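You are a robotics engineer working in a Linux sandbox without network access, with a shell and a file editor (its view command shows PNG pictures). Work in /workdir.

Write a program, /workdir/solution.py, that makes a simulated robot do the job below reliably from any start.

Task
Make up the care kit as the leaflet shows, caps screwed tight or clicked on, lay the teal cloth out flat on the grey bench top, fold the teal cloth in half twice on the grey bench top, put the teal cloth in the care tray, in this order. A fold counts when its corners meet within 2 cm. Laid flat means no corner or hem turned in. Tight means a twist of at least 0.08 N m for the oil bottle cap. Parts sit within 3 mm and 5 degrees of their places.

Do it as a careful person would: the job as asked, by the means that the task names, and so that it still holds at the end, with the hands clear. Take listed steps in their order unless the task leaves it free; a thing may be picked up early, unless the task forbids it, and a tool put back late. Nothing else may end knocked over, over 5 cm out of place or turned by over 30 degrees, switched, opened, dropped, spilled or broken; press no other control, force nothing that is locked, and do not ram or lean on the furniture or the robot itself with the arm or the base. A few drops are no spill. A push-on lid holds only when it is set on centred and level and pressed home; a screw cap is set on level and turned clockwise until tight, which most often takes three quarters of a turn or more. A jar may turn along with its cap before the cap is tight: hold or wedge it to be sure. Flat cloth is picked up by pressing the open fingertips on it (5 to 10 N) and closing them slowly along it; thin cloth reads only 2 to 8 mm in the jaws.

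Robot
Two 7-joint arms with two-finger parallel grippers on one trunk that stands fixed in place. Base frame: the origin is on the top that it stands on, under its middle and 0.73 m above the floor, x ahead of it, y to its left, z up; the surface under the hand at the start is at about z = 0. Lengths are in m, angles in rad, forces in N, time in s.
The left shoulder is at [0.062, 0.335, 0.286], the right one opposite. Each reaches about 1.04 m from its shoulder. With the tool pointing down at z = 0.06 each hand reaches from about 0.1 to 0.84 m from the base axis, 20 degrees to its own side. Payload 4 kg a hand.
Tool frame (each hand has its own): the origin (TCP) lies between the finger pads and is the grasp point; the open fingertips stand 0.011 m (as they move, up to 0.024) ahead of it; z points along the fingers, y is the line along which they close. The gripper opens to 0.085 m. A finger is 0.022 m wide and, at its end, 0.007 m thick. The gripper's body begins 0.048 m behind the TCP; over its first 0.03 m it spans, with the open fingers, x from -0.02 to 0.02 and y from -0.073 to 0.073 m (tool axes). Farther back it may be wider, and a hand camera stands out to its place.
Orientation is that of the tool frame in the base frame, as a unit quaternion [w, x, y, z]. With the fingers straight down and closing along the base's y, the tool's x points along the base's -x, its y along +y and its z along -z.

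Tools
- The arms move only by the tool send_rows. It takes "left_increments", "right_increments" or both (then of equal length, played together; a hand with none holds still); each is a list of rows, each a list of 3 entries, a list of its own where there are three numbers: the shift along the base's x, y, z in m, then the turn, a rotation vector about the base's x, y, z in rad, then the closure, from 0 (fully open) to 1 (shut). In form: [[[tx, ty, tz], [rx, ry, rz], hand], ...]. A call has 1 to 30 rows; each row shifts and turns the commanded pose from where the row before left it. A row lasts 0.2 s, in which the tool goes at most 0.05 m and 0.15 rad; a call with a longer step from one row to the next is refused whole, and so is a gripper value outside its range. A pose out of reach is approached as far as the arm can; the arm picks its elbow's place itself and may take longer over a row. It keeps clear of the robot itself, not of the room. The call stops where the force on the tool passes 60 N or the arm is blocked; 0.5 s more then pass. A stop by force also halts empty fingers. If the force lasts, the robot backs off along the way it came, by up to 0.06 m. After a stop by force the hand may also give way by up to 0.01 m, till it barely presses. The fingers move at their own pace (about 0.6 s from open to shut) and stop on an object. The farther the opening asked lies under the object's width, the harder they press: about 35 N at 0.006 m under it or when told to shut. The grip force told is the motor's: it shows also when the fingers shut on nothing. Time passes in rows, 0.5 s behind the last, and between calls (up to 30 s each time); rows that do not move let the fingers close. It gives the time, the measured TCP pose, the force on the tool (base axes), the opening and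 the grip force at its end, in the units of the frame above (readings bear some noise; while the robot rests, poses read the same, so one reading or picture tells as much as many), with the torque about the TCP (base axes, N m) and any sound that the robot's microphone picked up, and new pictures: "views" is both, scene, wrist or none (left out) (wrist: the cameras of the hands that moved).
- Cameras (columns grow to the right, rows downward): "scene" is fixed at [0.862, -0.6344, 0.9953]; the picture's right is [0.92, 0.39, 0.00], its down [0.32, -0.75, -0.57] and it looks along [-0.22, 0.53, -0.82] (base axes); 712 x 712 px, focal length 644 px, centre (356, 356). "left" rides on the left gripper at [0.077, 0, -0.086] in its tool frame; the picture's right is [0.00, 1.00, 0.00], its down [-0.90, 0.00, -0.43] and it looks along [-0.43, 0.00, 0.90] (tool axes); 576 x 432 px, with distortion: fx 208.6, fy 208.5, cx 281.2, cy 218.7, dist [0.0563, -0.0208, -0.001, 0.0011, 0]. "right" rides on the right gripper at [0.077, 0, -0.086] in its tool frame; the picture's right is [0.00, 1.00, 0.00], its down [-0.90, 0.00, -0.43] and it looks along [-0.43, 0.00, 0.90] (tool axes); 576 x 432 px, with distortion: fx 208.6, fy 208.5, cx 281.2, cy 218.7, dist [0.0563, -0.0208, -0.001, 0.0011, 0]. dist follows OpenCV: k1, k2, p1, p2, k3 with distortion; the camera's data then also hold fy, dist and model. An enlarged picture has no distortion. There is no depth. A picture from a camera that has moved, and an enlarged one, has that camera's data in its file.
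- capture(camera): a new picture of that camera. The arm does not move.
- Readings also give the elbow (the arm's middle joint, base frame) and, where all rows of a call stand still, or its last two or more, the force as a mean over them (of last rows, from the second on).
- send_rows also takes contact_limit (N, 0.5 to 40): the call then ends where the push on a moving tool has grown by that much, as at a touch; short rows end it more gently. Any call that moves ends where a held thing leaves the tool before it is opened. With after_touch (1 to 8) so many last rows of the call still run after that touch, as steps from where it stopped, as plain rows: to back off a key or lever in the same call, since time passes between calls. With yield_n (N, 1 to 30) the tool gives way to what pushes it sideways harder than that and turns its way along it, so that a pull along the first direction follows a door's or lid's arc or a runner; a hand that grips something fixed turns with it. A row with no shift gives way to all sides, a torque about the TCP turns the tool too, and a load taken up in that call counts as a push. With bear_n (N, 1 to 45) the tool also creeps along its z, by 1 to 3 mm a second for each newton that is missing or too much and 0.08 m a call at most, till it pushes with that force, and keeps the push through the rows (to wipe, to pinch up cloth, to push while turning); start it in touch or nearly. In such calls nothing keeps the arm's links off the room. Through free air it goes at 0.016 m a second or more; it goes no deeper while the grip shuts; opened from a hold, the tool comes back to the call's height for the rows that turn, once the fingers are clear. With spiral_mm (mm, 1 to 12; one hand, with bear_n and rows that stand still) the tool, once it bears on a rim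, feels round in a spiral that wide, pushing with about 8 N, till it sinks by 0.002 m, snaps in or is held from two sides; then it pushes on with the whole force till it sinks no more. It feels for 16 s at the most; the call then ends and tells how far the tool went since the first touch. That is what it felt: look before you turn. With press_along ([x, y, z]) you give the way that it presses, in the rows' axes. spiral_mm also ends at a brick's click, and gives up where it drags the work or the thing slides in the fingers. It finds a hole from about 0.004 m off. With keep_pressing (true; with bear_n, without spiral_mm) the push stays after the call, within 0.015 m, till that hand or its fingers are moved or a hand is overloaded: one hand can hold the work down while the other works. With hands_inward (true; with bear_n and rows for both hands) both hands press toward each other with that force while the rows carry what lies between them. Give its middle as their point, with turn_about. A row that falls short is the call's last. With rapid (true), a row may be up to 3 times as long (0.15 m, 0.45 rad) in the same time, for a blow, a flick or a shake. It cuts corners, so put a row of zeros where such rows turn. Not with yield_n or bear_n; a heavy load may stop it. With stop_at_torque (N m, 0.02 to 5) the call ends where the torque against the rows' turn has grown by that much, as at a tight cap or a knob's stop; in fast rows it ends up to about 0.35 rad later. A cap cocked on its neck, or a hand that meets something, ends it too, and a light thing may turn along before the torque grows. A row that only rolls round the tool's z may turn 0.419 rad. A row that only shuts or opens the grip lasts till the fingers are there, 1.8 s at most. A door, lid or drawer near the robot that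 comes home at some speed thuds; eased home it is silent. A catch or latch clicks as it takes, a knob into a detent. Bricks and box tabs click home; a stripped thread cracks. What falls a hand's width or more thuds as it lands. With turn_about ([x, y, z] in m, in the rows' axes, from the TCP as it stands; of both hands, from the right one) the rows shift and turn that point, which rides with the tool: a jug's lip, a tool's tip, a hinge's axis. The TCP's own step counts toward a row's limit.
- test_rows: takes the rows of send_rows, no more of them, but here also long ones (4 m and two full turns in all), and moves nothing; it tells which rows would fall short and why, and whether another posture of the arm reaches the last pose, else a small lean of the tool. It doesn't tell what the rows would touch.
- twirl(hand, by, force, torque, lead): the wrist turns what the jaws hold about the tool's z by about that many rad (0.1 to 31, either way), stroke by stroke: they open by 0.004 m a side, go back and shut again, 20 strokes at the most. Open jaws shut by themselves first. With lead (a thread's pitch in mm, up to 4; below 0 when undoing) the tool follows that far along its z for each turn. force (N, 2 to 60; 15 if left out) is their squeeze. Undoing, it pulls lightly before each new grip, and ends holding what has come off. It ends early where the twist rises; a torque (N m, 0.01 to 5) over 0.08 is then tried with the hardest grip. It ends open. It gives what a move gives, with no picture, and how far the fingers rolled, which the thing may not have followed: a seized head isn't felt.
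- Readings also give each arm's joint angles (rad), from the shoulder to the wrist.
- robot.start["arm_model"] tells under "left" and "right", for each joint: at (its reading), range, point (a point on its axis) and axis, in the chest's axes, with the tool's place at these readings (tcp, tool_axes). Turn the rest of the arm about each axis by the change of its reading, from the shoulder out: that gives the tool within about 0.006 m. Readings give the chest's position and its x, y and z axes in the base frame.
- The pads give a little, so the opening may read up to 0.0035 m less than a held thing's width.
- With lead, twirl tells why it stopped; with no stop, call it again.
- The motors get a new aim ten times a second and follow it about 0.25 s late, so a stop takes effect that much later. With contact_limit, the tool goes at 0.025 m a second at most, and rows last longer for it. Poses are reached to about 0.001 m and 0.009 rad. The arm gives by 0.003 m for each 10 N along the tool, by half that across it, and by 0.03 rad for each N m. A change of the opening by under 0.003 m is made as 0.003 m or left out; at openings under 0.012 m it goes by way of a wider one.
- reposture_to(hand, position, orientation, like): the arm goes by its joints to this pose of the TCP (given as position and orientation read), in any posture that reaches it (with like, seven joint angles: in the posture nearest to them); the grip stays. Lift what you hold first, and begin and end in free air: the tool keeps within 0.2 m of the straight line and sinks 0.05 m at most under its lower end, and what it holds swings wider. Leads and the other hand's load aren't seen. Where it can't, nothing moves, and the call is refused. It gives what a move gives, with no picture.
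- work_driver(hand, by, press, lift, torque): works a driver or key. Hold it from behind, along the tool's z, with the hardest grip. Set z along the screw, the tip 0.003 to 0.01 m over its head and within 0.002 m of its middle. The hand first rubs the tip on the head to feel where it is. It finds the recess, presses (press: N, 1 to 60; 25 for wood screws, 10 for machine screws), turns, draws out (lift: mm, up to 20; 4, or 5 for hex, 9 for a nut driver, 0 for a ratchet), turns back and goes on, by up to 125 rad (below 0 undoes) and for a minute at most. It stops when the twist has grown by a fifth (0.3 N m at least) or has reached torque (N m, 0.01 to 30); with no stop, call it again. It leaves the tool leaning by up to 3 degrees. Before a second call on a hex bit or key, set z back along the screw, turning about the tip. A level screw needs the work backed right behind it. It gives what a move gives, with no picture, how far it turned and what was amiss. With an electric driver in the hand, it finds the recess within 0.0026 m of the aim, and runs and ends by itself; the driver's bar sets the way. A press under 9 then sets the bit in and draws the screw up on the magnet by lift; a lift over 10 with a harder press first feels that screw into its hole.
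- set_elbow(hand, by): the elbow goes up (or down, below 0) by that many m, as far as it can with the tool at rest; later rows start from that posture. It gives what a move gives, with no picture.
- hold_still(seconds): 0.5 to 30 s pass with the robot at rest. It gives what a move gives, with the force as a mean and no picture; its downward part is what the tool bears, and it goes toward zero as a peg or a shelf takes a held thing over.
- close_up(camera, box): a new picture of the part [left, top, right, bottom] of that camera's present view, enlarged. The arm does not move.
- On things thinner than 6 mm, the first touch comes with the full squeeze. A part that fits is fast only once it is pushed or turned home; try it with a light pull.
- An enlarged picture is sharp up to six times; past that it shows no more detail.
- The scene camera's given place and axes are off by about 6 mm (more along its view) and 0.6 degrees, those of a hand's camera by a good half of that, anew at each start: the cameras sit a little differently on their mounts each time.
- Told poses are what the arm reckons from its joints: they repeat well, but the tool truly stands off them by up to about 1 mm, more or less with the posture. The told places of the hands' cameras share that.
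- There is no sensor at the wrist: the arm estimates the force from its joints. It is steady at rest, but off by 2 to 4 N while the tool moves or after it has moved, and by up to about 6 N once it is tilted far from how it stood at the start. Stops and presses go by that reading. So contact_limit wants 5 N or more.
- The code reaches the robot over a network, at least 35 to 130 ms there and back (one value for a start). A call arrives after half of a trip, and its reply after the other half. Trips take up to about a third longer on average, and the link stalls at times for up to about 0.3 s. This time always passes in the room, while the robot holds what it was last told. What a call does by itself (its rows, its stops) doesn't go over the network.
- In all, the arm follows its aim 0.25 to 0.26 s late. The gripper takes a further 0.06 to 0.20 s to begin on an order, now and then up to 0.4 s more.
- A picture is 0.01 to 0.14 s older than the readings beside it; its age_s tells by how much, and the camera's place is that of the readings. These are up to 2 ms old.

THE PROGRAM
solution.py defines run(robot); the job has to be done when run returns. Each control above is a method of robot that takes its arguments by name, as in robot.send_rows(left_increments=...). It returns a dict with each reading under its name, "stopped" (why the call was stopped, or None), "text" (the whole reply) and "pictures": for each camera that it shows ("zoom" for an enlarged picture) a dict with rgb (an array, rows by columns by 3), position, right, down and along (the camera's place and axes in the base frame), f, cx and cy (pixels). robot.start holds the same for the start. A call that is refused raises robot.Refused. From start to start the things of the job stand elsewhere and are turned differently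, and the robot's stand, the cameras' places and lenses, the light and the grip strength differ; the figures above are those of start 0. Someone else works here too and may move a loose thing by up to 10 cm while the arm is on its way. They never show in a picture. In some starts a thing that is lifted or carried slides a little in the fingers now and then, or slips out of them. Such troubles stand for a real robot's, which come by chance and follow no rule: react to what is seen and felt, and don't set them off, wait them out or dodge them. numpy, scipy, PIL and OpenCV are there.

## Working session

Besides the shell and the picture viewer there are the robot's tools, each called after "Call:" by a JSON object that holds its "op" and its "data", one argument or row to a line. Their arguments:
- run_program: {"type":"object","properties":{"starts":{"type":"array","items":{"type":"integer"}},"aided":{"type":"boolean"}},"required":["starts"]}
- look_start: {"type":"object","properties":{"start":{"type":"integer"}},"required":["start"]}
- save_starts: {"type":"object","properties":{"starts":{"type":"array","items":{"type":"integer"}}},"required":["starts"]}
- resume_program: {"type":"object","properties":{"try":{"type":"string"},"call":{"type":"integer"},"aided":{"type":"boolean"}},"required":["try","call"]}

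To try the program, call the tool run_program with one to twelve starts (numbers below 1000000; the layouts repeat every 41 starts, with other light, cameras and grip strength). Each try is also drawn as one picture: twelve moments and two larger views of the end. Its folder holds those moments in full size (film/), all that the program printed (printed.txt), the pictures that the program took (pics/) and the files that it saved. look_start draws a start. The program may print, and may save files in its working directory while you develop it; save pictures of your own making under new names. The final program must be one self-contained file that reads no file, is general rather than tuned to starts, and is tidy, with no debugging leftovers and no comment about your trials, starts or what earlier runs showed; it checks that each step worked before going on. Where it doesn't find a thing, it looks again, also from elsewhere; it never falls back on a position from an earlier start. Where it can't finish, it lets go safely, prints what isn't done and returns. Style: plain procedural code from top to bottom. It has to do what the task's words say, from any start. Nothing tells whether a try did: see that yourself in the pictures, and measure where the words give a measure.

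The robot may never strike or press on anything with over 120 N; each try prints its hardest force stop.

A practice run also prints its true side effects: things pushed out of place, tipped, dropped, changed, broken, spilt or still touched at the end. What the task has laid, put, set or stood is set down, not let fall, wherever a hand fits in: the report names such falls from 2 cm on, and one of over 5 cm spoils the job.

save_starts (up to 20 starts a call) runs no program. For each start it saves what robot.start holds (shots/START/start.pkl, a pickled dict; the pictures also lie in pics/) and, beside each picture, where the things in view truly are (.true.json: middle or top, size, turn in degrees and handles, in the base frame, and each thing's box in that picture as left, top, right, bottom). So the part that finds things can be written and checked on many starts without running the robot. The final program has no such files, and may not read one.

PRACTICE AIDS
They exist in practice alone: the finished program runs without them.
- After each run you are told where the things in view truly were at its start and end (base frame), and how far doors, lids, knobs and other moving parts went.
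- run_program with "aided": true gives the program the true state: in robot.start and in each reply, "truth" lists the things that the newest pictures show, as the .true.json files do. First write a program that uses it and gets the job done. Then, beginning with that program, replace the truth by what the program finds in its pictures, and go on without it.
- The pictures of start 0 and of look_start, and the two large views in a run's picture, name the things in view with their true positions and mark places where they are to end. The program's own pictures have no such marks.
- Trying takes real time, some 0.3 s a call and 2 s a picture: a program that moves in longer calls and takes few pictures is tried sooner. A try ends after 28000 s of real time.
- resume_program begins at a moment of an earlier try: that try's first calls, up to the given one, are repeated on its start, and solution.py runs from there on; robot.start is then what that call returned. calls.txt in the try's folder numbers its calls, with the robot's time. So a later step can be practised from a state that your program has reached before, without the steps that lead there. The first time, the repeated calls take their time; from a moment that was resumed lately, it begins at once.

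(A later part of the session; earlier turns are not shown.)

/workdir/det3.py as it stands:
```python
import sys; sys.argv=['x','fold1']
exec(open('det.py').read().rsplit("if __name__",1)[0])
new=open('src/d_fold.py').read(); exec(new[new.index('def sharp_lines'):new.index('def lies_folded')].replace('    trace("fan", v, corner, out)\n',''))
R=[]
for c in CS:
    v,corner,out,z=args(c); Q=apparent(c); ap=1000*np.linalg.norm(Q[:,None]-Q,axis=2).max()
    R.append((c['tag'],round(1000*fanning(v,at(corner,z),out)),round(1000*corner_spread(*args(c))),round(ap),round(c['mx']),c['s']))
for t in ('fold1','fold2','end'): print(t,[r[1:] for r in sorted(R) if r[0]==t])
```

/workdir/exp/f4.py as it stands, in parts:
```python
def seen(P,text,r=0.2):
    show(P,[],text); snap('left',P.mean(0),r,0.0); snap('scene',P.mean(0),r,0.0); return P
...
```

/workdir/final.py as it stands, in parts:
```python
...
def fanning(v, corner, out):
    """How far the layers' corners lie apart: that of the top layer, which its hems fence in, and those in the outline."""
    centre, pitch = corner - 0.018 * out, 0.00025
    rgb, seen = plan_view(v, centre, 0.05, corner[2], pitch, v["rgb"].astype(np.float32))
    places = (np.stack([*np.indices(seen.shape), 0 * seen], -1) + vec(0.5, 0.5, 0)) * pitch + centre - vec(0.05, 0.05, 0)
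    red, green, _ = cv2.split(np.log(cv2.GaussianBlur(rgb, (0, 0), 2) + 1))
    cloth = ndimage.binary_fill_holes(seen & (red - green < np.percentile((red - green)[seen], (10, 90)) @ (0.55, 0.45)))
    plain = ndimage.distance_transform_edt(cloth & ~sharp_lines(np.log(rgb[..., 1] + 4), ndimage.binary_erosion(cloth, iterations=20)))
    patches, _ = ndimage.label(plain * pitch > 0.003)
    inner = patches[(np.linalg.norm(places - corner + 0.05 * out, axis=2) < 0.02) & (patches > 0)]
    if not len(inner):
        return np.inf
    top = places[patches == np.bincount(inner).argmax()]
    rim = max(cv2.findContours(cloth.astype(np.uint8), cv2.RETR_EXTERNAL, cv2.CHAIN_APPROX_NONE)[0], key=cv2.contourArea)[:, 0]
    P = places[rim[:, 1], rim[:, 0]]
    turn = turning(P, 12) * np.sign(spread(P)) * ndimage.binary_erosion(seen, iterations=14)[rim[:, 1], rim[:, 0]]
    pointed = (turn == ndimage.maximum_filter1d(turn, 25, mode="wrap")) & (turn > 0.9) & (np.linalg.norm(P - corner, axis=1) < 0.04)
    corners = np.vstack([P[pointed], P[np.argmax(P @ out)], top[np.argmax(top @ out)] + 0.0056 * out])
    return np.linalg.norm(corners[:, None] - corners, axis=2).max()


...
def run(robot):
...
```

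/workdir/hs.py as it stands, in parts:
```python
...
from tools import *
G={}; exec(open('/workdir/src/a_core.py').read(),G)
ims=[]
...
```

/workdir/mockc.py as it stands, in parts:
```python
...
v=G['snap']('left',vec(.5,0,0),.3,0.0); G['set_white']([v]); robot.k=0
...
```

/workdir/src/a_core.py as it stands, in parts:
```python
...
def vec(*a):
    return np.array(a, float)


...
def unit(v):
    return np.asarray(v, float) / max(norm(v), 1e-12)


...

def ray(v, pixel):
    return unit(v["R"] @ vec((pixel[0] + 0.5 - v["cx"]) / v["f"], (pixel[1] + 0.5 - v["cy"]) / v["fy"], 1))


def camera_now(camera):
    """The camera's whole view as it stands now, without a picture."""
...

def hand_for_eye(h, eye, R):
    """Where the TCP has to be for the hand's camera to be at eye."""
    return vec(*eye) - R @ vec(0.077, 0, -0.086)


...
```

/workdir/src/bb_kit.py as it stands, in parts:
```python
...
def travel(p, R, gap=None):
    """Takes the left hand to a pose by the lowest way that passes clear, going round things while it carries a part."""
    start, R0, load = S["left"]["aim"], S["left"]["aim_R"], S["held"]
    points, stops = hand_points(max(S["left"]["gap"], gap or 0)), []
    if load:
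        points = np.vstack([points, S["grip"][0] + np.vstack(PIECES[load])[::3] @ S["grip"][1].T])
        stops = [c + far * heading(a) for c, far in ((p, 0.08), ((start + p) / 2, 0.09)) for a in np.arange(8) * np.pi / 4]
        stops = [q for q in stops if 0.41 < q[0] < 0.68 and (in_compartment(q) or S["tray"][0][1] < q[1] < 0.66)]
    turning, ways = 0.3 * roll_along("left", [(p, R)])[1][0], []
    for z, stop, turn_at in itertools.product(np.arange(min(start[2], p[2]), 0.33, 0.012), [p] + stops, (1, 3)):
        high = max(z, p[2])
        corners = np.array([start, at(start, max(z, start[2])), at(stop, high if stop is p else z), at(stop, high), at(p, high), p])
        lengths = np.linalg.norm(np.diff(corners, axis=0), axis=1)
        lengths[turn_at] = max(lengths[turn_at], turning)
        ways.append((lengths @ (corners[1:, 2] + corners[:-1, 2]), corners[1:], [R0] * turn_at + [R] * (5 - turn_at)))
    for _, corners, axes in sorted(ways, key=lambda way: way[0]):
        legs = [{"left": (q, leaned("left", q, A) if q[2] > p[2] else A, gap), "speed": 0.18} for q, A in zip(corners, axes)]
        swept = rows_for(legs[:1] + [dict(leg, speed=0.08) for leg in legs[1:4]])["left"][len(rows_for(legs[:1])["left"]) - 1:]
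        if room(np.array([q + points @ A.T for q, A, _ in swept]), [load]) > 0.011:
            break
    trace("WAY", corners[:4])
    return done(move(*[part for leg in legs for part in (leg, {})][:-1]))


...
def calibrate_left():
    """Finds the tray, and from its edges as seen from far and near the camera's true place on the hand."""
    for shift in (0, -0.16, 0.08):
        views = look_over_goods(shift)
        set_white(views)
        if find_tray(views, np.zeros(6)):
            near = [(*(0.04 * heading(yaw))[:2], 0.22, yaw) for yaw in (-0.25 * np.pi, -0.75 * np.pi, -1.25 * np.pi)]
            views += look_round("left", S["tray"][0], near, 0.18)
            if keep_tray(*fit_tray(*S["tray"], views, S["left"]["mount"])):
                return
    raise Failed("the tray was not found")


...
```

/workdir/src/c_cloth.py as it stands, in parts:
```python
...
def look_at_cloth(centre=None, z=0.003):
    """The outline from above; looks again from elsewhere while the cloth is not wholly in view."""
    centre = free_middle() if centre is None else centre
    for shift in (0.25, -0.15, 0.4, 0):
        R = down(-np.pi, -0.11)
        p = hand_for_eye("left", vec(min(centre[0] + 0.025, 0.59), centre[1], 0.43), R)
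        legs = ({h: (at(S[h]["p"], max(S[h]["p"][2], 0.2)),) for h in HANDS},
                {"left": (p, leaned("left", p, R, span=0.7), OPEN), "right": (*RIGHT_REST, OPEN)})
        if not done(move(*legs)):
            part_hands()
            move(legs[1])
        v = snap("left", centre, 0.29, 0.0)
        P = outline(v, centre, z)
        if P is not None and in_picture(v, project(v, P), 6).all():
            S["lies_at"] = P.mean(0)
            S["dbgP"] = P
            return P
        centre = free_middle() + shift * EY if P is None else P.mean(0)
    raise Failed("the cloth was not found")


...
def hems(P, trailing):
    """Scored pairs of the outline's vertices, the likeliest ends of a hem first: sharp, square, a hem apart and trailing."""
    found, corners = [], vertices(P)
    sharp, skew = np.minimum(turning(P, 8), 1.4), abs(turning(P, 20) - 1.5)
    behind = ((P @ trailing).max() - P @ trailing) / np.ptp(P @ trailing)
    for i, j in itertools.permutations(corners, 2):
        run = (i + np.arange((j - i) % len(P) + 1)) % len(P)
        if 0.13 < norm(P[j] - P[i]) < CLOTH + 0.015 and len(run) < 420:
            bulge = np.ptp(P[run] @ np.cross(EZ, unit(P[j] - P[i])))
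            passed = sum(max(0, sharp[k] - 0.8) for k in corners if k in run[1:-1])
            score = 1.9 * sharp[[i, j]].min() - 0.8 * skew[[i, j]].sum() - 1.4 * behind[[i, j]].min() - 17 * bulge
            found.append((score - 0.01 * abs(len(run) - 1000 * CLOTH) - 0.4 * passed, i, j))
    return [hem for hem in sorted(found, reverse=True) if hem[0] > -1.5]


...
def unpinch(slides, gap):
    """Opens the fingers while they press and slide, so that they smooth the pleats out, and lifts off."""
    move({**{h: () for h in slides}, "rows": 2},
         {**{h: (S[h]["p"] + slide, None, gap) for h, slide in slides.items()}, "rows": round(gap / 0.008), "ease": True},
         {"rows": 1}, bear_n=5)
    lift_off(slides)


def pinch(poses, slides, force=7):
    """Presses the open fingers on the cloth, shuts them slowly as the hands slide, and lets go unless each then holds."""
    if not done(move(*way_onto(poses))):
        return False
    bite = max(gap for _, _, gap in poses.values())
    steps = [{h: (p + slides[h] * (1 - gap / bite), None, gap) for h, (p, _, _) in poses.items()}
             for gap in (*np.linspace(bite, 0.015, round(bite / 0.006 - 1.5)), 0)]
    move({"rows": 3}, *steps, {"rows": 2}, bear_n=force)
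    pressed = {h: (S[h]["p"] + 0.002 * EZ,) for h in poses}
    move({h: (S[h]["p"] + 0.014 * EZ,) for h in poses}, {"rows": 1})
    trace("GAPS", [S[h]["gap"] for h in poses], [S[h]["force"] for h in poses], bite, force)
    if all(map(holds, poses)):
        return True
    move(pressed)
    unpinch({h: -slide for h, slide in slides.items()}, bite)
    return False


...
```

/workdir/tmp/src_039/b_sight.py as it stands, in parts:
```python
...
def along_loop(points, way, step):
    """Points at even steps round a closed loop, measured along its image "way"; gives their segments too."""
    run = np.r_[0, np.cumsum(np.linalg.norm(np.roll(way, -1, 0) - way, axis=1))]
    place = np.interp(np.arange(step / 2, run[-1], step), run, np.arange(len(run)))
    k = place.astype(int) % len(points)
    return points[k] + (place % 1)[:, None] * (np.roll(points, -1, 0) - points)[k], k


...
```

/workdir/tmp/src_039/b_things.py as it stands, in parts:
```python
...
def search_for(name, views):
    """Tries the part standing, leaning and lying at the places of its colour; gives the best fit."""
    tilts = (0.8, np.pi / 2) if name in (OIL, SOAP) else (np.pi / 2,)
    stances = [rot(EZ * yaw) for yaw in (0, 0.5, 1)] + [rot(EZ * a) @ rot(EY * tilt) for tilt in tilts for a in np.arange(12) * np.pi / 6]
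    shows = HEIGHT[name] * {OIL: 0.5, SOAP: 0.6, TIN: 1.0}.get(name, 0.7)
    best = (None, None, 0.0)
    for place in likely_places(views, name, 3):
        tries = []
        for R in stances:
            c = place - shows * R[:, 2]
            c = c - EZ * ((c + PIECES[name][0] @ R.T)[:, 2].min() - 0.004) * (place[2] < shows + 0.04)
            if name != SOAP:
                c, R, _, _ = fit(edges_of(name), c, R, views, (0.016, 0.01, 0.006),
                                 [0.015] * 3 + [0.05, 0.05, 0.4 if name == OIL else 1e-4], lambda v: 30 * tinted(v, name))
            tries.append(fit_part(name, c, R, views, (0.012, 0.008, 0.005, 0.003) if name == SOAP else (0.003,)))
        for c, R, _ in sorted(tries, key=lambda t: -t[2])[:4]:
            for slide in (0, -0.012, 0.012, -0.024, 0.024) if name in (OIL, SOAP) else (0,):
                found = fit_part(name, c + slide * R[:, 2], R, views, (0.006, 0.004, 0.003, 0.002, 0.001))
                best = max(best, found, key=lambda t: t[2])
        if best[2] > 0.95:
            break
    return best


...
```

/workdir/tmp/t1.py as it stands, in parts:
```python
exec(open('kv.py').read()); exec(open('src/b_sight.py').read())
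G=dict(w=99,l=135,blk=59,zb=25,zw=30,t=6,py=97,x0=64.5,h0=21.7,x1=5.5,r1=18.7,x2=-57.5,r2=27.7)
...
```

```bash
cd /workdir && python3 - <<'EOF'
import re
def edit(path,*pairs):
    s=open(path).read()
    for a,b in pairs:
        assert s.count(a)>=1,(path,s.count(a),a)
        s=s.replace(a,b)
    open(path,'w').write(s)
r='''def ray(v, pixel):
    return unit(v["R"] @ vec((pixel[0] + 0.5 - v["cx"]) / v["f"], (pixel[1] + 0.5 - v["cy"]) / v["fy"], 1))


'''
edit('src/a_core.py',(r,''),("def hand_for_eye(h, eye, R)","def hand_for_eye(eye, R)"))
open('src/z_dev.py','a').write('\n'+r)
edit('src/bb_kit.py',("hand_for_eye(h, ","hand_for_eye("),("turning, ways = 0.3","rolling, ways = 0.3"),("lengths[turn_at], turning)","lengths[turn_at], rolling)"))
edit('src/c_cloth.py',('hand_for_eye("left", ','hand_for_eye('),("+ slide, None, gap) for h, slide in slides","+ shift, None, gap) for h, shift in slides"),("-slide for h, slide in","-shift for h, shift in"),
 ("        run = (i + np.arange","        arc = (i + np.arange"),("len(run) < 420","len(arc) < 420"),("P[run] @","P[arc] @"),("in run[1:-1]","in arc[1:-1]"),("len(run) - 1000","len(arc) - 1000"))
edit('src/d_fold.py',("hand_for_eye(h, ","hand_for_eye("))
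edit('src/b_sight.py',("    run = np.r_[0","    gone = np.r_[0"),("run[-1], step), run, np.arange(len(run))","gone[-1], step), gone, np.arange(len(gone))"))
edit('src/b_things.py',("for slide in (0,","for shift in (0,"),("c + slide * R","c + shift * R"))
EOF
python3 strip.py | grep -v "'name'\|'pieces'"; ./build.sh; python3 mockf.py 1.57 0.54 0.28 2>&1 | tail -50 | cut -c1-260; python3 mockc.py 1.57 7 2>&1 | tail -8 | cut -c1-200
```

```text
unused top []
long [(570, 136), (648, 136), (682, 138), (912, 138), (940, 141), (1007, 137), (1761, 141), (1887, 138), (1953, 136), (1958, 136), (1989, 140)]
2044 lines
2201 solution.py
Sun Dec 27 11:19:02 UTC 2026
WAYSIN ((-0.9393 (0.65 0.65) -0.0008 0 0.0023 0.0569) (-0.8411 (0.55 0.55) -0.0008 0 0.0064 0.0359))
FOLDED 0.2551 [0.0015, 0.0015, 0.0015, 0.0015] 0.0
  mv t=64.0 w=3 (l 7 [0.5059, -0.03, 0.3361] e [0.0, 0.0, 0.0] gap 0.085 0.0 F [0.0, 0.0, 0.0] q7 -2.646 el 0.7 ) (r 7 [0.42, -0.45, 0.28] e [0.0, 0.0, 0.0] gap 0.085 0.0
PEEL [0.6499, 0.2059, 0.0]
  mv t=65.0 w=3 (l 16 [0.613, 0.2429, 0.0366] e [0.0, 0.0, 0.0] gap 0.036 0.0 F [0.0, 0.0, 0.0] q7 -2.646 el 0.7 ) 
  mv t=66.0 w=3 (l 10 [0.613, 0.2429, 0.0366] e [0.0, 0.0, 0.0] gap 0.0029 10.0 F [0.0, 0.0, 0.0] q7 -2.646 el 0.7 ) 
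  mv t=67.0 w=3 (l 2 [0.613, 0.2429, 0.0506] e [0.0, 0.0, 0.0] gap 0.0029 10.0 F [0.0, 0.0, 0.0] q7 -2.646 el 0.7 ) 
GAPS (0.0029) ([0.0, 0.0, 0.0]) 0.036 5
  mv t=68.0 w=3 (l 94 [0.5651, 0.0062, 0.3652] e [0.0, 0.0, 0.0] gap 0.0029 10.0 F [0.0, 0.0, 0.0] q7 -2.646 el 0.7 ) 
  mv t=69.0 w=3 (l 94 [0.5212, -0.1549, 0.3281] e [0.0, 0.0, 0.0] gap 0.0029 10.0 F [0.0, 0.0, 0.0] q7 -2.646 el 0.7 ) 
  mv t=70.0 w=3 (l 94 [0.5272, 0.0612, 0.073] e [0.0, 0.0, 0.0] gap 0.0029 10.0 F [0.0, 0.0, 0.0] q7 -2.646 el 0.7 ) 
  mv t=71.0 w=3 (l 94 [0.528, 0.09, 0.039] e [0.0, 0.0, 0.0] gap 0.0029 10.0 F [0.0, 0.0, 0.0] q7 -2.646 el 0.7 ) 
  mv t=72.0 w=3 (l 1 [0.528, 0.09, 0.039] e [0.0, 0.0, 0.0] gap 0.04 0.0 F [0.0, 0.0, 0.0] q7 -2.646 el 0.7 ) 
  mv t=73.0 w=3 (l 5 [0.528, 0.14, 0.229] e [0.0, 0.0, 0.0] gap 0.04 0.0 F [0.0, 0.0, 0.0] q7 -2.646 el 0.7 ) 
  mv t=74.0 w=3 (l 34 [0.5086, -0.0094, 0.3231] e [0.0, 0.0, 0.0] gap 0.085 0.0 F [0.0, 0.0, 0.0] q7 -2.646 el 0.7 ) (r 34 [0.42, -0.45, 0.28] e [0.0, 0.0, 0.0] gap 0.085
  mv t=75.0 w=3 (l 34 [0.5059, -0.03, 0.3361] e [0.0, 0.0, 0.0] gap 0.085 0.0 F [0.0, 0.0, 0.0] q7 -2.646 el 0.7 ) (r 34 [0.42, -0.45, 0.28] e [0.0, 0.0, 0.0] gap 0.085 0
PEEL [0.5019, 0.206, 0.0]
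  mv t=76.0 w=3 (l 13 [0.539, 0.243, 0.0366] e [0.0, 0.0, 0.0] gap 0.036 0.0 F [0.0, 0.0, 0.0] q7 -2.646 el 0.7 ) 
  mv t=77.0 w=3 (l 10 [0.539, 0.243, 0.0366] e [0.0, 0.0, 0.0] gap 0.0029 10.0 F [0.0, 0.0, 0.0] q7 -2.646 el 0.7 ) 
  mv t=78.0 w=3 (l 2 [0.539, 0.243, 0.0506] e [0.0, 0.0, 0.0] gap 0.0029 10.0 F [0.0, 0.0, 0.0] q7 -2.646 el 0.7 ) 
GAPS (0.0029) ([0.0, 0.0, 0.0]) 0.036 5
  mv t=79.0 w=3 (l 94 [0.529, 0.0063, 0.3649] e [0.0, 0.0, 0.0] gap 0.0029 10.0 F [0.0, 0.0, 0.0] q7 -2.646 el 0.7 ) 
  mv t=80.0 w=3 (l 94 [0.5212, -0.1549, 0.3275] e [0.0, 0.0, 0.0] gap 0.0029 10.0 F [0.0, 0.0, 0.0] q7 -2.646 el 0.7 ) 
  mv t=81.0 w=3 (l 94 [0.5272, 0.0612, 0.0729] e [0.0, 0.0, 0.0] gap 0.0029 10.0 F [0.0, 0.0, 0.0] q7 -2.646 el 0.7 ) 
  mv t=82.0 w=3 (l 94 [0.528, 0.09, 0.039] e [0.0, 0.0, 0.0] gap 0.0029 10.0 F [0.0, 0.0, 0.0] q7 -2.646 el 0.7 ) 
  mv t=83.0 w=3 (l 1 [0.528, 0.09, 0.039] e [0.0, 0.0, 0.0] gap 0.04 0.0 F [0.0, 0.0, 0.0] q7 -2.646 el 0.7 ) 
  mv t=85.0 w=3 (l 6 [0.5059, -0.03, 0.3361] e [0.0, 0.0, 0.0] gap 0.085 0.0 F [0.0, 0.0, 0.0] q7 -2.646 el 0.7 ) (r 6 [0.42, -0.45, 0.28] e [0.0, 0.0, 0.0] gap 0.085 0.0
PEEL [0.4689, -0.235, 0.0]
  mv t=86.0 w=3 (l 13 [0.4, 0.55, 0.33] e [0.0, 0.0, 0.0] gap 0.085 0.0 F [0.0, 0.0, 0.0] q7 -2.646 el 0.7 ) 
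  mv t=87.0 w=3 (r 10 [0.5052, -0.1972, 0.0286] e [0.0, 0.0, 0.0] gap 0.036 0.0 F [0.0, 0.0, 0.0] q7 2.344 el 0.68 ) 
  mv t=88.0 w=3 (r 10 [0.5052, -0.1972, 0.0286] e [0.0, 0.0, 0.0] gap 0.0029 10.0 F [0.0, 0.0, 0.0] q7 2.344 el 0.68 ) 
  mv t=89.0 w=3 (r 2 [0.5052, -0.1972, 0.0426] e [0.0, 0.0, 0.0] gap 0.0029 10.0 F [0.0, 0.0, 0.0] q7 2.344 el 0.68 ) 
GAPS (0.0029) ([0.0, 0.0, 0.0]) 0.036 5
  mv t=90.0 w=4 (r 33 [0.5266, -0.1654, 0.1122] e [0.0, 0.0, 0.0] gap 0.0029 10.0 F [0.0, 0.0, 0.0] q7 2.344 el 0.68 ) 
  mv t=91.0 w=4 (r 33 [0.528, -0.24, 0.039] e [0.0, 0.0, 0.0] gap 0.0029 10.0 F [0.0, 0.0, 0.0] q7 2.344 el 0.68 ) 
  mv t=92.0 w=4 (r 1 [0.528, -0.24, 0.039] e [0.0, 0.0, 0.0] gap 0.04 0.0 F [0.0, 0.0, 0.0] q7 2.344 el 0.68 ) 
  mv t=93.0 w=4 (r 5 [0.528, -0.29, 0.229] e [0.0, 0.0, 0.0] gap 0.04 0.0 F [0.0, 0.0, 0.0] q7 2.344 el 0.68 ) 
  mv t=94.0 w=4 (l 44 [0.4714, 0.1588, 0.3341] e [0.0, 0.0, 0.0] gap 0.085 0.0 F [0.0, 0.0, 0.0] q7 -2.646 el 0.7 ) (r 44 [0.4552, -0.3979, 0.2634] e [0.0, 0.0, 0.0] gap 
  mv t=95.0 w=4 (l 44 [0.5059, -0.03, 0.3361] e [0.0, 0.0, 0.0] gap 0.085 0.0 F [0.0, 0.0, 0.0] q7 -2.646 el 0.7 ) (r 44 [0.42, -0.45, 0.28] e [0.0, 0.0, 0.0] gap 0.085 0
PEEL [0.6155, -0.0865, 0.0]
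  mv t=96.0 w=4 (l 13 [0.4, 0.55, 0.33] e [0.0, 0.0, 0.0] gap 0.085 0.0 F [0.0, 0.0, 0.0] q7 -2.646 el 0.7 ) 
  mv t=97.0 w=4 (r 16 [0.5777, -0.0503, 0.0286] e [0.0, 0.0, 0.0] gap 0.036 0.0 F [0.0, 0.0, 0.0] q7 2.344 el 0.68 ) 
  mv t=98.0 w=4 (r 10 [0.5777, -0.0503, 0.0286] e [0.0, 0.0, 0.0] gap 0.0029 10.0 F [0.0, 0.0, 0.0] q7 2.344 el 0.68 ) 
  mv t=99.0 w=4 (r 2 [0.5777, -0.0503, 0.0426] e [0.0, 0.0, 0.0] gap 0.0029 10.0 F [0.0, 0.0, 0.0] q7 2.344 el 0.68 ) 
GAPS (0.0029) ([0.0, 0.0, 0.0]) 0.036 5
  mv t=100.0 w=4 (r 29 [0.528, -0.24, 0.039] e [0.0, 0.0, 0.0] gap 0.0029 10.0 F [0.0, 0.0, 0.0] q7 2.344 el 0.68 ) 
  mv t=101.0 w=4 (r 1 [0.528, -0.24, 0.039] e [0.0, 0.0, 0.0] gap 0.04 0.0 F [0.0, 0.0, 0.0] q7 2.344 el 0.68 ) 
  mv t=102.0 w=4 (r 5 [0.528, -0.29, 0.229] e [0.0, 0.0, 0.0] gap 0.04 0.0 F [0.0, 0.0, 0.0] q7 2.344 el 0.68 ) 
left limit 0.06 middle [ 0.548 -0.03   0.   ] 0.05980181694030762
3.3749024868011475
SMOOTH 0.0084 1 0 True
BRUSH left [0.4149, -0.1918, 0.0] 0.0153
SMOOTH 0.0165 3 2 True
SMOOTH 0.0077 2 1 True
SMOOTH 0.0128 3 2 True
SMOOTH 0.0126 2 1 True
SMOOTH 0.01 3 2 True
SLIDE -2.8648 [0.5858, -0.0261, 0.0] [0.6295, -0.03, 0.0] ((True 0.244 0.0) (True 0.244 0.0) (True 0.244 0.0)) [-177.1352, 182.8648]
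```

```bash
cd /workdir && python3 - <<'EOF'
s=open('src/d_fold.py').read()
a='''    places = (np.stack([*np.indices'''
s=s.replace(a,'''    if seen.mean() < 0.3:
        return np.inf
'''+a)
open('src/d_fold.py','w').write(s)
EOF
python3 strip.py | grep -v "'name'\|'pieces'"; ./build.sh; cp -r src tmp/src_040; python3 det3.py | cut -c1-200
```

```text
unused top []
long [(570, 136), (648, 136), (682, 138), (912, 138), (940, 141), (1007, 137), (1761, 141), (1887, 138), (1955, 136), (1960, 136), (1991, 140)]
2046 lines
2203 solution.py
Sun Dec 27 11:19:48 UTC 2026
fold1 [(0, 0, 4, 4, '88'), (1, 1, 1, 1, '101'), (1, 1, 7, 9, '84'), (1, 10, 3, 13, '85'), (2, 2, 2, 4, '84'), (2, 2, 5, 6, '109'), (3, 2, 3, 3, '82'), (5, 5, 6, 6, '95'), (7, 6, 5, 7, '82'), (7, 7, 7,
fold2 [(1, 1, 15, 19, '95'), (4, 4, 16, 16, '91'), (6, 2, 23, 22, '87'), (7, 6, 9, 11, '84'), (9, 9, 30, 31, '101'), (10, 10, 10, 10, '88'), (10, 10, 10, 14, '82'), (11, 11, 11, 11, '82'), (11, 12, 12
end [(3, 3, 2, 10, '82'), (8, 8, 6, 9, '88'), (10, 10, 29, 30, '101'), (10, 12, 11, 18, '95'), (11, 10, 13, 14, '91'), (12, 12, 32, 33, '91'), (13, 13, 22, 22, '106'), (19, 19, 21, 21, '84'), (21, 22,
```

Call:
{"op": "run_program", "data": {
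  "starts": [123,124,127,131,137,139,141,144,145,148,151,152],
  "aided": true
}}

```text
start 123: the program ran to its end; ended at 806 s after 430 calls; force stops 0; side effects: none; picture: runs/040_start123/film.png
truly, at the start (base frame, m): care tray middle [0.551, 0.288, 0.015], turned 82.0 degrees; beeswax tin middle [0.685, 0.477, 0.028], turned -174.0 degrees; wood soap bottle middle [0.551, 0.453, 0.054], turned 161.0 degrees; worktop oil bottle middle [0.49, 0.464, 0.061], turned 92.0 degrees; oil bottle cap middle [0.442, 0.526, 0.015], turned -42.0 degrees; soap bottle cap middle [0.55, 0.516, 0.018], turned 160.0 degrees; beeswax tin lid middle [0.62, 0.582, 0.012], turned 62.0 degrees; teal cloth middle [0.516, -0.014, 0.019], its own corners [[0.54, -0.124, 0.001], [0.534, -0.014, 0.001], [0.412, 0.083, 0.011], [0.575, -0.045, 0.001]], 24% lying open; grey bench top top [0.34, 0.113, 0.0], turned 90.0 degrees; care tray top [0.586, 0.284, 0.006], turned 82.0 degrees; worktop care leaflet middle [0.26, 0.112, 0.133], turned 90.0 degrees; care goods board middle [0.573, 0.503, 0.004], turned 92.0 degrees; beige shorts middle [0.217, 0.555, 0.037], its own corners (two of the hem, then the upper outer ends) [[0.226, 0.606, 0.005], [0.107, 0.599, 0.005], [0.094, 0.49, 0.009], [0.244, 0.465, 0.007]], the middle of its top edge [0.139, 0.536, 0.005], 19% lying open; clothes tub middle [0.205, 0.561, 0.03], turned -180.0 degrees; laser bracket middle [0.76, 0.723, 0.311], slid to -0.0 (shut 0.0, open 0.16)
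truly, at the end (base frame, m): care tray middle [0.551, 0.288, 0.015], turned 82.0 degrees; beeswax tin middle [0.462, 0.36, 0.026], turned 87.0 degrees; wood soap bottle middle [0.455, 0.296, 0.052], turned 85.0 degrees; worktop oil bottle middle [0.447, 0.238, 0.059], turned 83.0 degrees; oil bottle cap middle [0.447, 0.238, 0.107], turned 31.0 degrees; soap bottle cap middle [0.455, 0.296, 0.095], turned 153.0 degrees; beeswax tin lid middle [0.462, 0.36, 0.043], turned 42.0 degrees; teal cloth middle [0.597, 0.27, 0.011], its own corners [[0.645, 0.19, 0.013], [0.654, 0.192, 0.008], [0.65, 0.192, 0.014], [0.648, 0.192, 0.013]], 26% lying open; grey bench top top [0.34, 0.113, 0.0], turned 90.0 degrees; care tray top [0.586, 0.284, 0.006], turned 82.0 degrees; care goods board middle [0.573, 0.503, 0.004], turned 92.0 degrees; laser bracket middle [0.76, 0.723, 0.311], slid to -0.0 (shut 0.0, open 0.16); beige shorts middle [0.217, 0.555, 0.037], its own corners (two of the hem, then the upper outer ends) [[0.226, 0.606, 0.005], [0.107, 0.599, 0.005], [0.094, 0.49, 0.009], [0.244, 0.465, 0.007]], the middle of its top edge [0.139, 0.536, 0.005], 19% lying open
truly, parts that move: laser bracket slides from 0 (shut) to 160 (open) mm: -0 at the start, -0 to -0 on the way, -0 at the end; laser pole crank turns from 0 (shut) to 2880 (open) degrees: -0 at the start, -0 to -0 on the way, -0 at the end; blue quick clamp release tab slides from 0 (shut) to 4 (open) mm: -0 at the start, -0 to -0 on the way, -0 at the end; blue quick clamp sliding jaw slides from 0 (shut) to 120 (open) mm: 70 at the start, 70 to 70 on the way, 70 at the end
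The kit is made up, and the cloth lies folded in the tray.

start 124: the program ran to its end; ended at 797 s after 421 calls; force stops 0; side effects: none; picture: runs/040_start124/film.png
truly, at the start (base frame, m): care tray middle [0.509, 0.302, 0.015], turned 3.0 degrees; beeswax tin middle [0.644, 0.518, 0.028], turned 90.0 degrees; wood soap bottle middle [0.543, 0.498, 0.054], turned 166.0 degrees; worktop oil bottle middle [0.402, 0.519, 0.05], turned -90.0 degrees; oil bottle cap middle [0.49, 0.477, 0.014], turned 15.0 degrees; soap bottle cap middle [0.587, 0.57, 0.018], turned -74.0 degrees; beeswax tin lid middle [0.566, 0.67, 0.007], turned 134.0 degrees; teal cloth middle [0.559, 0.096, 0.02], its own corners [[0.616, 0.002, 0.002], [0.604, 0.1, 0.007], [0.438, 0.151, 0.004], [0.611, 0.097, 0.008]], 17% lying open; grey bench top top [0.34, 0.163, 0.0], turned 90.0 degrees; care tray top [0.511, 0.267, 0.006], turned 3.0 degrees; pilot drill battery release button middle [0.271, 0.991, 0.191], slid to -0.0 (shut 0.0, open 0.004); cabinet screwdriver battery release button middle [0.14, 0.981, 0.191], slid to -0.0 (shut 0.0, open 0.004); worktop care leaflet middle [0.26, 0.162, 0.133], turned 90.0 degrees; cabinet screwdriver middle [0.14, 1.036, 0.285], turned 0.0 degrees; beige shorts middle [0.217, 0.605, 0.037], its own corners (two of the hem, then the upper outer ends) [[0.226, 0.656, 0.005], [0.107, 0.649, 0.005], [0.094, 0.54, 0.009], [0.243, 0.515, 0.007]], the middle of its top edge [0.139, 0.587, 0.005], 19% lying open; pilot drill middle [0.269, 1.059, 0.288], turned 2.0 degrees
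truly, at the end (base frame, m): care tray middle [0.51, 0.299, 0.015], turned 4.0 degrees; beeswax tin middle [0.562, 0.4, 0.026], turned 1.0 degrees; wood soap bottle middle [0.499, 0.397, 0.052], turned -4.0 degrees; worktop oil bottle middle [0.44, 0.392, 0.059], turned -175.0 degrees; oil bottle cap middle [0.44, 0.392, 0.107], turned -66.0 degrees; soap bottle cap middle [0.499, 0.397, 0.095], turned -69.0 degrees; beeswax tin lid middle [0.562, 0.4, 0.043], turned 145.0 degrees; teal cloth middle [0.517, 0.256, 0.01], its own corners [[0.593, 0.195, 0.013], [0.59, 0.201, 0.008], [0.587, 0.195, 0.008], [0.592, 0.191, 0.007]], 25% lying open; grey bench top top [0.34, 0.163, 0.0], turned 90.0 degrees; care tray top [0.512, 0.264, 0.006], turned 4.0 degrees; care goods board middle [0.56, 0.55, 0.004], turned 90.0 degrees; laser bracket middle [0.76, 0.773, 0.311], slid to -0.0 (shut 0.0, open 0.16); worktop care leaflet middle [0.261, 0.158, 0.133], turned 90.0 degrees
truly, parts that move: pilot drill battery release button slides from 0 (shut) to 4 (open) mm: -0 at the start, -0 to -0 on the way, -0 at the end; cabinet screwdriver battery release button slides from 0 (shut) to 4 (open) mm: -0 at the start, -0 to -0 on the way, -0 at the end; laser bracket slides from 0 (shut) to 160 (open) mm: -0 at the start, -0 to -0 on the way, -0 at the end; laser pole crank turns from 0 (shut) to 2880 (open) degrees: -0 at the start, -0 to -0 on the way, -0 at the end; blue quick clamp release tab slides from 0 (shut) to 4 (open) mm: -0 at the start, -0 to -0 on the way, -0 at the end
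The kit is made up, and the cloth lies folded in the tray.

start 127: the program ran to its end; ended at 835 s after 452 calls; force stops 0; side effects: none; picture: runs/040_start127/film.png
truly, at the start (base frame, m): care tray middle [0.547, 0.29, 0.015], turned 79.0 degrees; beeswax tin middle [0.676, 0.498, 0.028], turned 47.0 degrees; wood soap bottle middle [0.524, 0.48, 0.054], turned 148.0 degrees; worktop oil bottle middle [0.399, 0.486, 0.055], turned 166.0 degrees; oil bottle cap middle [0.443, 0.542, 0.017], turned 168.0 degrees; soap bottle cap middle [0.564, 0.589, 0.01], turned -107.0 degrees; beeswax tin lid middle [0.635, 0.621, 0.007], turned -82.0 degrees; teal cloth middle [0.454, 0.006, 0.018], its own corners [[0.498, -0.106, 0.006], [0.486, -0.003, 0.001], [0.355, 0.081, 0.009], [0.433, -0.049, 0.038]], 25% lying open; grey bench top top [0.34, 0.113, 0.0], turned 90.0 degrees; care tray top [0.581, 0.283, 0.006], turned 79.0 degrees; worktop care leaflet middle [0.26, 0.112, 0.133], turned 90.0 degrees; care goods board middle [0.556, 0.498, 0.004], turned 90.0 degrees; laser bracket middle [0.76, 0.723, 0.311], slid to -0.0 (shut 0.0, open 0.16); beige shorts middle [0.217, 0.555, 0.037], its own corners (two of the hem, then the upper outer ends) [[0.226, 0.606, 0.005], [0.106, 0.599, 0.005], [0.093, 0.49, 0.009], [0.243, 0.465, 0.007]], the middle of its top edge [0.138, 0.537, 0.005], 19% lying open; clothes tub middle [0.204, 0.561, 0.03], turned 180.0 degrees; spares tray middle [0.505, 0.068, -0.17], turned 90.0 degrees
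truly, at the end (base frame, m): care tray middle [0.547, 0.289, 0.015], turned 79.0 degrees; beeswax tin middle [0.464, 0.365, 0.026], turned 75.0 degrees; wood soap bottle middle [0.451, 0.303, 0.052], turned 78.0 degrees; worktop oil bottle middle [0.44, 0.245, 0.059], turned 80.0 degrees; oil bottle cap middle [0.44, 0.245, 0.107], turned 159.0 degrees; soap bottle cap middle [0.451, 0.303, 0.095], turned -116.0 degrees; beeswax tin lid middle [0.464, 0.365, 0.043], turned -109.0 degrees; teal cloth middle [0.613, -0.058, 0.006], its own corners [[0.486, -0.037, 0.001], [0.663, -0.219, 0.013], [0.498, -0.109, 0.009], [0.602, 0.065, 0.003]], 44% lying open; grey bench top top [0.34, 0.113, 0.0], turned 90.0 degrees; care tray top [0.581, 0.282, 0.006], turned 79.0 degrees; care goods board middle [0.556, 0.498, 0.004], turned 90.0 degrees; beige shorts middle [0.217, 0.555, 0.037], its own corners (two of the hem, then the upper outer ends) [[0.226, 0.606, 0.005], [0.106, 0.599, 0.005], [0.093, 0.49, 0.009], [0.243, 0.465, 0.007]], the middle of its top edge [0.138, 0.537, 0.005], 19% lying open; laser bracket middle [0.76, 0.723, 0.311], slid to -0.0 (shut 0.0, open 0.16); clothes tub middle [0.204, 0.561, 0.03], turned 180.0 degrees
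truly, parts that move: laser bracket slides from 0 (shut) to 160 (open) mm: -0 at the start, -0 to -0 on the way, -0 at the end; spares carton right bottom flap turns from 90 (shut) to 0 (open) degrees: -0 at the start, -0 to -0 on the way, -0 at the end; blue quick clamp release tab slides from 0 (shut) to 4 (open) mm: -0 at the start, -0 to -0 on the way, -0 at the end; blue quick clamp sliding jaw slides from 0 (shut) to 120 (open) mm: 70 at the start, 70 to 70 on the way, 70 at the end; spares carton front bottom flap turns from 90 (shut) to 0 (open) degrees: 0 at the start, 0 to 0 on the way, 0 at the end; spares carton left bottom flap turns from 90 (shut) to 0 (open) degrees: 0 at the start, 0 to 0 on the way, 0 at the end; pilot drill battery release button slides from 0 (shut) to 4 (open) mm: -0 at the start, -0 to -0 on the way, -0 at the end
Not done: fold the cloth and put it in the tray ().

start 131: the program ran to its end; ended at 1005 s after 517 calls; force stops 0; side effects: none; picture: runs/040_start131/film.png
truly, at the start (base frame, m): care tray middle [0.539, 0.219, 0.015], turned 31.0 degrees; beeswax tin middle [0.681, 0.454, 0.028], turned -71.0 degrees; wood soap bottle middle [0.605, 0.364, 0.018], turned 179.0 degrees; worktop oil bottle middle [0.476, 0.464, 0.061], turned 90.0 degrees; oil bottle cap middle [0.464, 0.522, 0.017], turned 176.0 degrees; soap bottle cap middle [0.562, 0.613, 0.01], turned -135.0 degrees; beeswax tin lid middle [0.637, 0.571, 0.013], turned -73.0 degrees; teal cloth middle [0.568, 0.038, 0.03], its own corners [[0.606, -0.072, 0.001], [0.582, 0.052, 0.001], [0.493, 0.162, 0.007], [0.615, 0.039, 0.02]], 19% lying open; grey bench top top [0.34, 0.112, 0.0], turned 90.0 degrees; care tray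 top [0.557, 0.189, 0.006], turned 31.0 degrees; care goods board middle [0.56, 0.5, 0.004], turned 90.0 degrees; worktop care leaflet middle [0.26, 0.112, 0.133], turned 90.0 degrees; beige shorts middle [0.217, 0.555, 0.037], its own corners (two of the hem, then the upper outer ends) [[0.227, 0.606, 0.005], [0.107, 0.599, 0.005], [0.095, 0.49, 0.009], [0.244, 0.465, 0.007]], the middle of its top edge [0.14, 0.536, 0.005], 19% lying open; clothes tub middle [0.205, 0.561, 0.03], turned 180.0 degrees; laser bracket middle [0.76, 0.723, 0.311], slid to -0.0 (shut 0.0, open 0.16)
truly, at the end (base frame, m): care tray middle [0.539, 0.218, 0.015], turned 31.0 degrees; beeswax tin middle [0.539, 0.331, 0.026], turned 28.0 degrees; wood soap bottle middle [0.485, 0.299, 0.052], turned -175.0 degrees; worktop oil bottle middle [0.434, 0.269, 0.059], turned 32.0 degrees; oil bottle cap middle [0.434, 0.269, 0.107], turned 134.0 degrees; soap bottle cap middle [0.485, 0.299, 0.095], turned -179.0 degrees; beeswax tin lid middle [0.539, 0.331, 0.043], turned -101.0 degrees; teal cloth middle [0.561, 0.169, 0.012], its own corners [[0.515, 0.091, 0.009], [0.514, 0.086, 0.009], [0.524, 0.082, 0.015], [0.527, 0.086, 0.007]], 24% lying open; grey bench top top [0.34, 0.112, 0.0], turned 90.0 degrees; care tray top [0.557, 0.188, 0.006], turned 31.0 degrees; care goods board middle [0.56, 0.5, 0.004], turned 90.0 degrees; laser bracket middle [0.76, 0.723, 0.311], slid to -0.0 (shut 0.0, open 0.16); beige shorts middle [0.217, 0.555, 0.037], its own corners (two of the hem, then the upper outer ends) [[0.227, 0.606, 0.005], [0.107, 0.599, 0.005], [0.095, 0.49, 0.009], [0.244, 0.465, 0.007]], the middle of its top edge [0.14, 0.536, 0.005], 19% lying open
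truly, parts that move: laser bracket slides from 0 (shut) to 160 (open) mm: -0 at the start, -0 to -0 on the way, -0 at the end; laser pole crank turns from 0 (shut) to 2880 (open) degrees: -0 at the start, -0 to -0 on the way, -0 at the end; blue quick clamp release tab slides from 0 (shut) to 4 (open) mm: -0 at the start, -0 to -0 on the way, -0 at the end; blue quick clamp sliding jaw slides from 0 (shut) to 120 (open) mm: 70 at the start, 70 to 70 on the way, 70 at the end; pilot drill battery release button slides from 0 (shut) to 4 (open) mm: -0 at the start, -0 to -0 on the way, -0 at the end
The kit is made up, and the cloth lies folded in the tray.

start 137: the program ran to its end; ended at 887 s after 459 calls; force stops 0; side effects: none; picture: runs/040_start137/film.png
truly, at the start (base frame, m): care tray middle [0.543, 0.292, 0.015], turned 92.0 degrees; beeswax tin middle [0.683, 0.454, 0.028], turned -80.0 degrees; wood soap bottle middle [0.56, 0.464, 0.054], turned 90.0 degrees; worktop oil bottle middle [0.476, 0.464, 0.061], turned 90.0 degrees; oil bottle cap middle [0.483, 0.576, 0.013], turned 5.0 degrees; soap bottle cap middle [0.612, 0.542, 0.018], turned -115.0 degrees; beeswax tin lid middle [0.62, 0.62, 0.007], turned -136.0 degrees; teal cloth middle [0.583, 0.059, 0.02], its own corners [[0.635, -0.045, 0.002], [0.607, 0.063, 0.004], [0.471, 0.118, 0.001], [0.634, 0.059, 0.049]], 19% lying open; grey bench top top [0.34, 0.113, 0.0], turned 90.0 degrees; care tray top [0.578, 0.293, 0.006], turned 92.0 degrees; worktop care leaflet middle [0.26, 0.112, 0.133], turned 90.0 degrees; care goods board middle [0.56, 0.5, 0.004], turned 90.0 degrees; beige shorts middle [0.217, 0.555, 0.037], its own corners (two of the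 hem, then the upper outer ends) [[0.226, 0.606, 0.005], [0.107, 0.599, 0.005], [0.094, 0.49, 0.009], [0.244, 0.465, 0.007]], the middle of its top edge [0.139, 0.536, 0.005], 19% lying open; laser bracket middle [0.76, 0.723, 0.311], slid to -0.0 (shut 0.0, open 0.16); clothes tub middle [0.205, 0.561, 0.03], turned -180.0 degrees
truly, at the end (base frame, m): care tray middle [0.543, 0.292, 0.015], turned 92.0 degrees; beeswax tin middle [0.445, 0.345, 0.026], turned 94.0 degrees; wood soap bottle middle [0.446, 0.282, 0.052], turned 91.0 degrees; worktop oil bottle middle [0.45, 0.224, 0.059], turned 93.0 degrees; oil bottle cap middle [0.45, 0.224, 0.107], turned 8.0 degrees; soap bottle cap middle [0.446, 0.282, 0.095], turned -116.0 degrees; beeswax tin lid middle [0.445, 0.345, 0.043], turned -159.0 degrees; teal cloth middle [0.605, -0.082, 0.006], its own corners [[0.615, -0.253, 0.001], [0.573, 0.015, 0.005], [0.585, 0.102, 0.001], [0.472, -0.144, 0.012]], 51% lying open; grey bench top top [0.34, 0.113, 0.0], turned 90.0 degrees; care tray top [0.578, 0.293, 0.006], turned 92.0 degrees; care goods board middle [0.56, 0.5, 0.004], turned 90.0 degrees; beige shorts middle [0.217, 0.555, 0.037], its own corners (two of the hem, then the upper outer ends) [[0.226, 0.606, 0.005], [0.107, 0.599, 0.005], [0.094, 0.49, 0.009], [0.244, 0.465, 0.007]], the middle of its top edge [0.139, 0.536, 0.005], 19% lying open; laser bracket middle [0.76, 0.723, 0.311], slid to -0.0 (shut 0.0, open 0.16); clothes tub middle [0.205, 0.561, 0.03], turned -180.0 degrees
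truly, parts that move: laser bracket slides from 0 (shut) to 160 (open) mm: -0 at the start, -0 to -0 on the way, -0 at the end; laser pole crank turns from 0 (shut) to 2880 (open) degrees: -0 at the start, -0 to -0 on the way, -0 at the end; blue quick clamp release tab slides from 0 (shut) to 4 (open) mm: -0 at the start, -0 to -0 on the way, -0 at the end; blue quick clamp sliding jaw slides from 0 (shut) to 120 (open) mm: 70 at the start, 70 to 70 on the way, 70 at the end
Not done: fold the cloth and put it in the tray ().

start 139: the program ran to its end; ended at 952 s after 493 calls; force stops 0; side effects: none; picture: runs/040_start139/film.png
truly, at the start (base frame, m): care tray middle [0.536, 0.301, 0.015], turned 95.0 degrees; beeswax tin middle [0.698, 0.477, 0.025], turned -30.0 degrees; wood soap bottle middle [0.68, 0.634, 0.018], turned 180.0 degrees; worktop oil bottle middle [0.496, 0.532, 0.061], turned 19.0 degrees; oil bottle cap middle [0.439, 0.52, 0.017], turned -98.0 degrees; soap bottle cap middle [0.609, 0.523, 0.018], turned 36.0 degrees; beeswax tin lid middle [0.587, 0.62, 0.007], turned 120.0 degrees; teal cloth middle [0.468, 0.029, 0.017], its own corners [[0.515, -0.08, 0.003], [0.513, 0.022, 0.001], [0.36, 0.101, 0.001], [0.486, 0.016, 0.039]], 20% lying open; grey bench top top [0.34, 0.113, 0.0], turned 90.0 degrees; care tray top [0.571, 0.304, 0.006], turned 95.0 degrees; worktop care leaflet middle [0.26, 0.112, 0.133], turned 90.0 degrees; care goods board middle [0.56, 0.5, 0.004], turned 90.0 degrees; beige shorts middle [0.217, 0.555, 0.037], its own corners (two of the hem, then the upper outer ends) [[0.226, 0.606, 0.005], [0.107, 0.599, 0.005], [0.094, 0.49, 0.009], [0.244, 0.465, 0.007]], the middle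 of its top edge [0.139, 0.536, 0.005], 19% lying open; laser bracket middle [0.76, 0.723, 0.311], slid to -0.0 (shut 0.0, open 0.16); clothes tub middle [0.205, 0.561, 0.03], turned -180.0 degrees
truly, at the end (base frame, m): care tray middle [0.536, 0.301, 0.015], turned 95.0 degrees; beeswax tin middle [0.435, 0.351, 0.026], turned 95.0 degrees; wood soap bottle middle [0.441, 0.287, 0.052], turned 9.0 degrees; worktop oil bottle middle [0.445, 0.229, 0.059], turned 96.0 degrees; oil bottle cap middle [0.445, 0.229, 0.107], turned -92.0 degrees; soap bottle cap middle [0.441, 0.287, 0.095], turned 42.0 degrees; beeswax tin lid middle [0.435, 0.351, 0.043], turned 133.0 degrees; teal cloth middle [0.535, -0.029, 0.005], its own corners [[0.486, -0.118, 0.008], [0.475, -0.1, 0.009], [0.479, -0.102, 0.007], [0.476, -0.096, 0.006]], 27% lying open; grey bench top top [0.34, 0.113, 0.0], turned 90.0 degrees; care tray top [0.571, 0.304, 0.006], turned 95.0 degrees; care goods board middle [0.56, 0.5, 0.004], turned 90.0 degrees; beige shorts middle [0.217, 0.555, 0.037], its own corners (two of the hem, then the upper outer ends) [[0.226, 0.606, 0.005], [0.107, 0.599, 0.005], [0.094, 0.49, 0.009], [0.244, 0.465, 0.007]], the middle of its top edge [0.139, 0.536, 0.005], 19% lying open; laser bracket middle [0.76, 0.723, 0.311], slid to -0.0 (shut 0.0, open 0.16); clothes tub middle [0.205, 0.561, 0.03], turned -180.0 degrees
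truly, parts that move: laser bracket slides from 0 (shut) to 160 (open) mm: -0 at the start, -0 to -0 on the way, -0 at the end; laser pole crank turns from 0 (shut) to 2880 (open) degrees: -0 at the start, -0 to -0 on the way, -0 at the end; blue quick clamp release tab slides from 0 (shut) to 4 (open) mm: -0 at the start, -0 to -0 on the way, -0 at the end; blue quick clamp sliding jaw slides from 0 (shut) to 120 (open) mm: 70 at the start, 70 to 70 on the way, 70 at the end
Not done: fold the cloth and put it in the tray ().

start 141: the program ran to its end; ended at 951 s after 521 calls; force stops 0; side effects: none; picture: runs/040_start141/film.png
truly, at the start (base frame, m): care tray middle [0.557, 0.298, 0.015], turned 85.0 degrees; beeswax tin middle [0.644, 0.468, 0.028], turned 90.0 degrees; wood soap bottle middle [0.56, 0.464, 0.054], turned 90.0 degrees; worktop oil bottle middle [0.476, 0.464, 0.061], turned 90.0 degrees; oil bottle cap middle [0.43, 0.571, 0.013], turned -20.0 degrees; soap bottle cap middle [0.509, 0.607, 0.01], turned 30.0 degrees; beeswax tin lid middle [0.615, 0.536, 0.015], turned 90.0 degrees; teal cloth middle [0.493, -0.006, 0.017], its own corners [[0.53, -0.12, 0.004], [0.524, -0.017, 0.001], [0.397, 0.052, 0.001], [0.462, -0.047, 0.011]], 23% lying open; grey bench top top [0.34, 0.113, 0.0], turned 90.0 degrees; care tray top [0.592, 0.295, 0.006], turned 85.0 degrees; care goods board middle [0.56, 0.5, 0.004], turned 90.0 degrees; beige shorts middle [0.217, 0.555, 0.037], its own corners (two of the hem, then the upper outer ends) [[0.226, 0.606, 0.005], [0.107, 0.599, 0.005], [0.094, 0.49, 0.009], [0.244, 0.465, 0.007]], the middle of its top edge [0.139, 0.536, 0.005], 19% lying open; worktop care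 leaflet middle [0.26, 0.112, 0.133], turned 90.0 degrees; clothes tub middle [0.205, 0.561, 0.03], turned -180.0 degrees; laser bracket middle [0.76, 0.723, 0.311], slid to -0.0 (shut 0.0, open 0.16)
truly, at the end (base frame, m): care tray middle [0.561, 0.301, 0.015], turned 86.0 degrees; beeswax tin middle [0.469, 0.366, 0.026], turned 78.0 degrees; wood soap bottle middle [0.464, 0.303, 0.052], turned 85.0 degrees; worktop oil bottle middle [0.46, 0.244, 0.059], turned -93.0 degrees; oil bottle cap middle [0.46, 0.244, 0.107], turned 104.0 degrees; soap bottle cap middle [0.464, 0.303, 0.095], turned 26.0 degrees; beeswax tin lid middle [0.469, 0.366, 0.043], turned 90.0 degrees; teal cloth middle [0.61, -0.03, 0.006], its own corners [[0.741, 0.063, 0.004], [0.637, -0.145, 0.001], [0.569, -0.121, 0.001], [0.473, 0.092, 0.001]], 59% lying open; grey bench top top [0.34, 0.113, 0.0], turned 90.0 degrees; care tray top [0.596, 0.299, 0.006], turned 86.0 degrees; care goods board middle [0.56, 0.5, 0.004], turned 90.0 degrees; beige shorts middle [0.217, 0.555, 0.037], its own corners (two of the hem, then the upper outer ends) [[0.226, 0.606, 0.005], [0.107, 0.599, 0.005], [0.094, 0.49, 0.009], [0.244, 0.465, 0.007]], the middle of its top edge [0.139, 0.536, 0.005], 19% lying open; clothes tub middle [0.205, 0.561, 0.03], turned -180.0 degrees; laser bracket middle [0.76, 0.723, 0.311], slid to -0.0 (shut 0.0, open 0.16)
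truly, parts that move: laser bracket slides from 0 (shut) to 160 (open) mm: -0 at the start, -0 to -0 on the way, -0 at the end; laser pole crank turns from 0 (shut) to 2880 (open) degrees: -0 at the start, -0 to -0 on the way, -0 at the end; blue quick clamp release tab slides from 0 (shut) to 4 (open) mm: -0 at the start, -0 to -0 on the way, -0 at the end; blue quick clamp sliding jaw slides from 0 (shut) to 120 (open) mm: 70 at the start, 70 to 70 on the way, 70 at the end
Not done: fold the cloth and put it in the tray ().

start 144: the program ran to its end; ended at 889 s after 466 calls; force stops 0; side effects: none; picture: runs/040_start144/film.png
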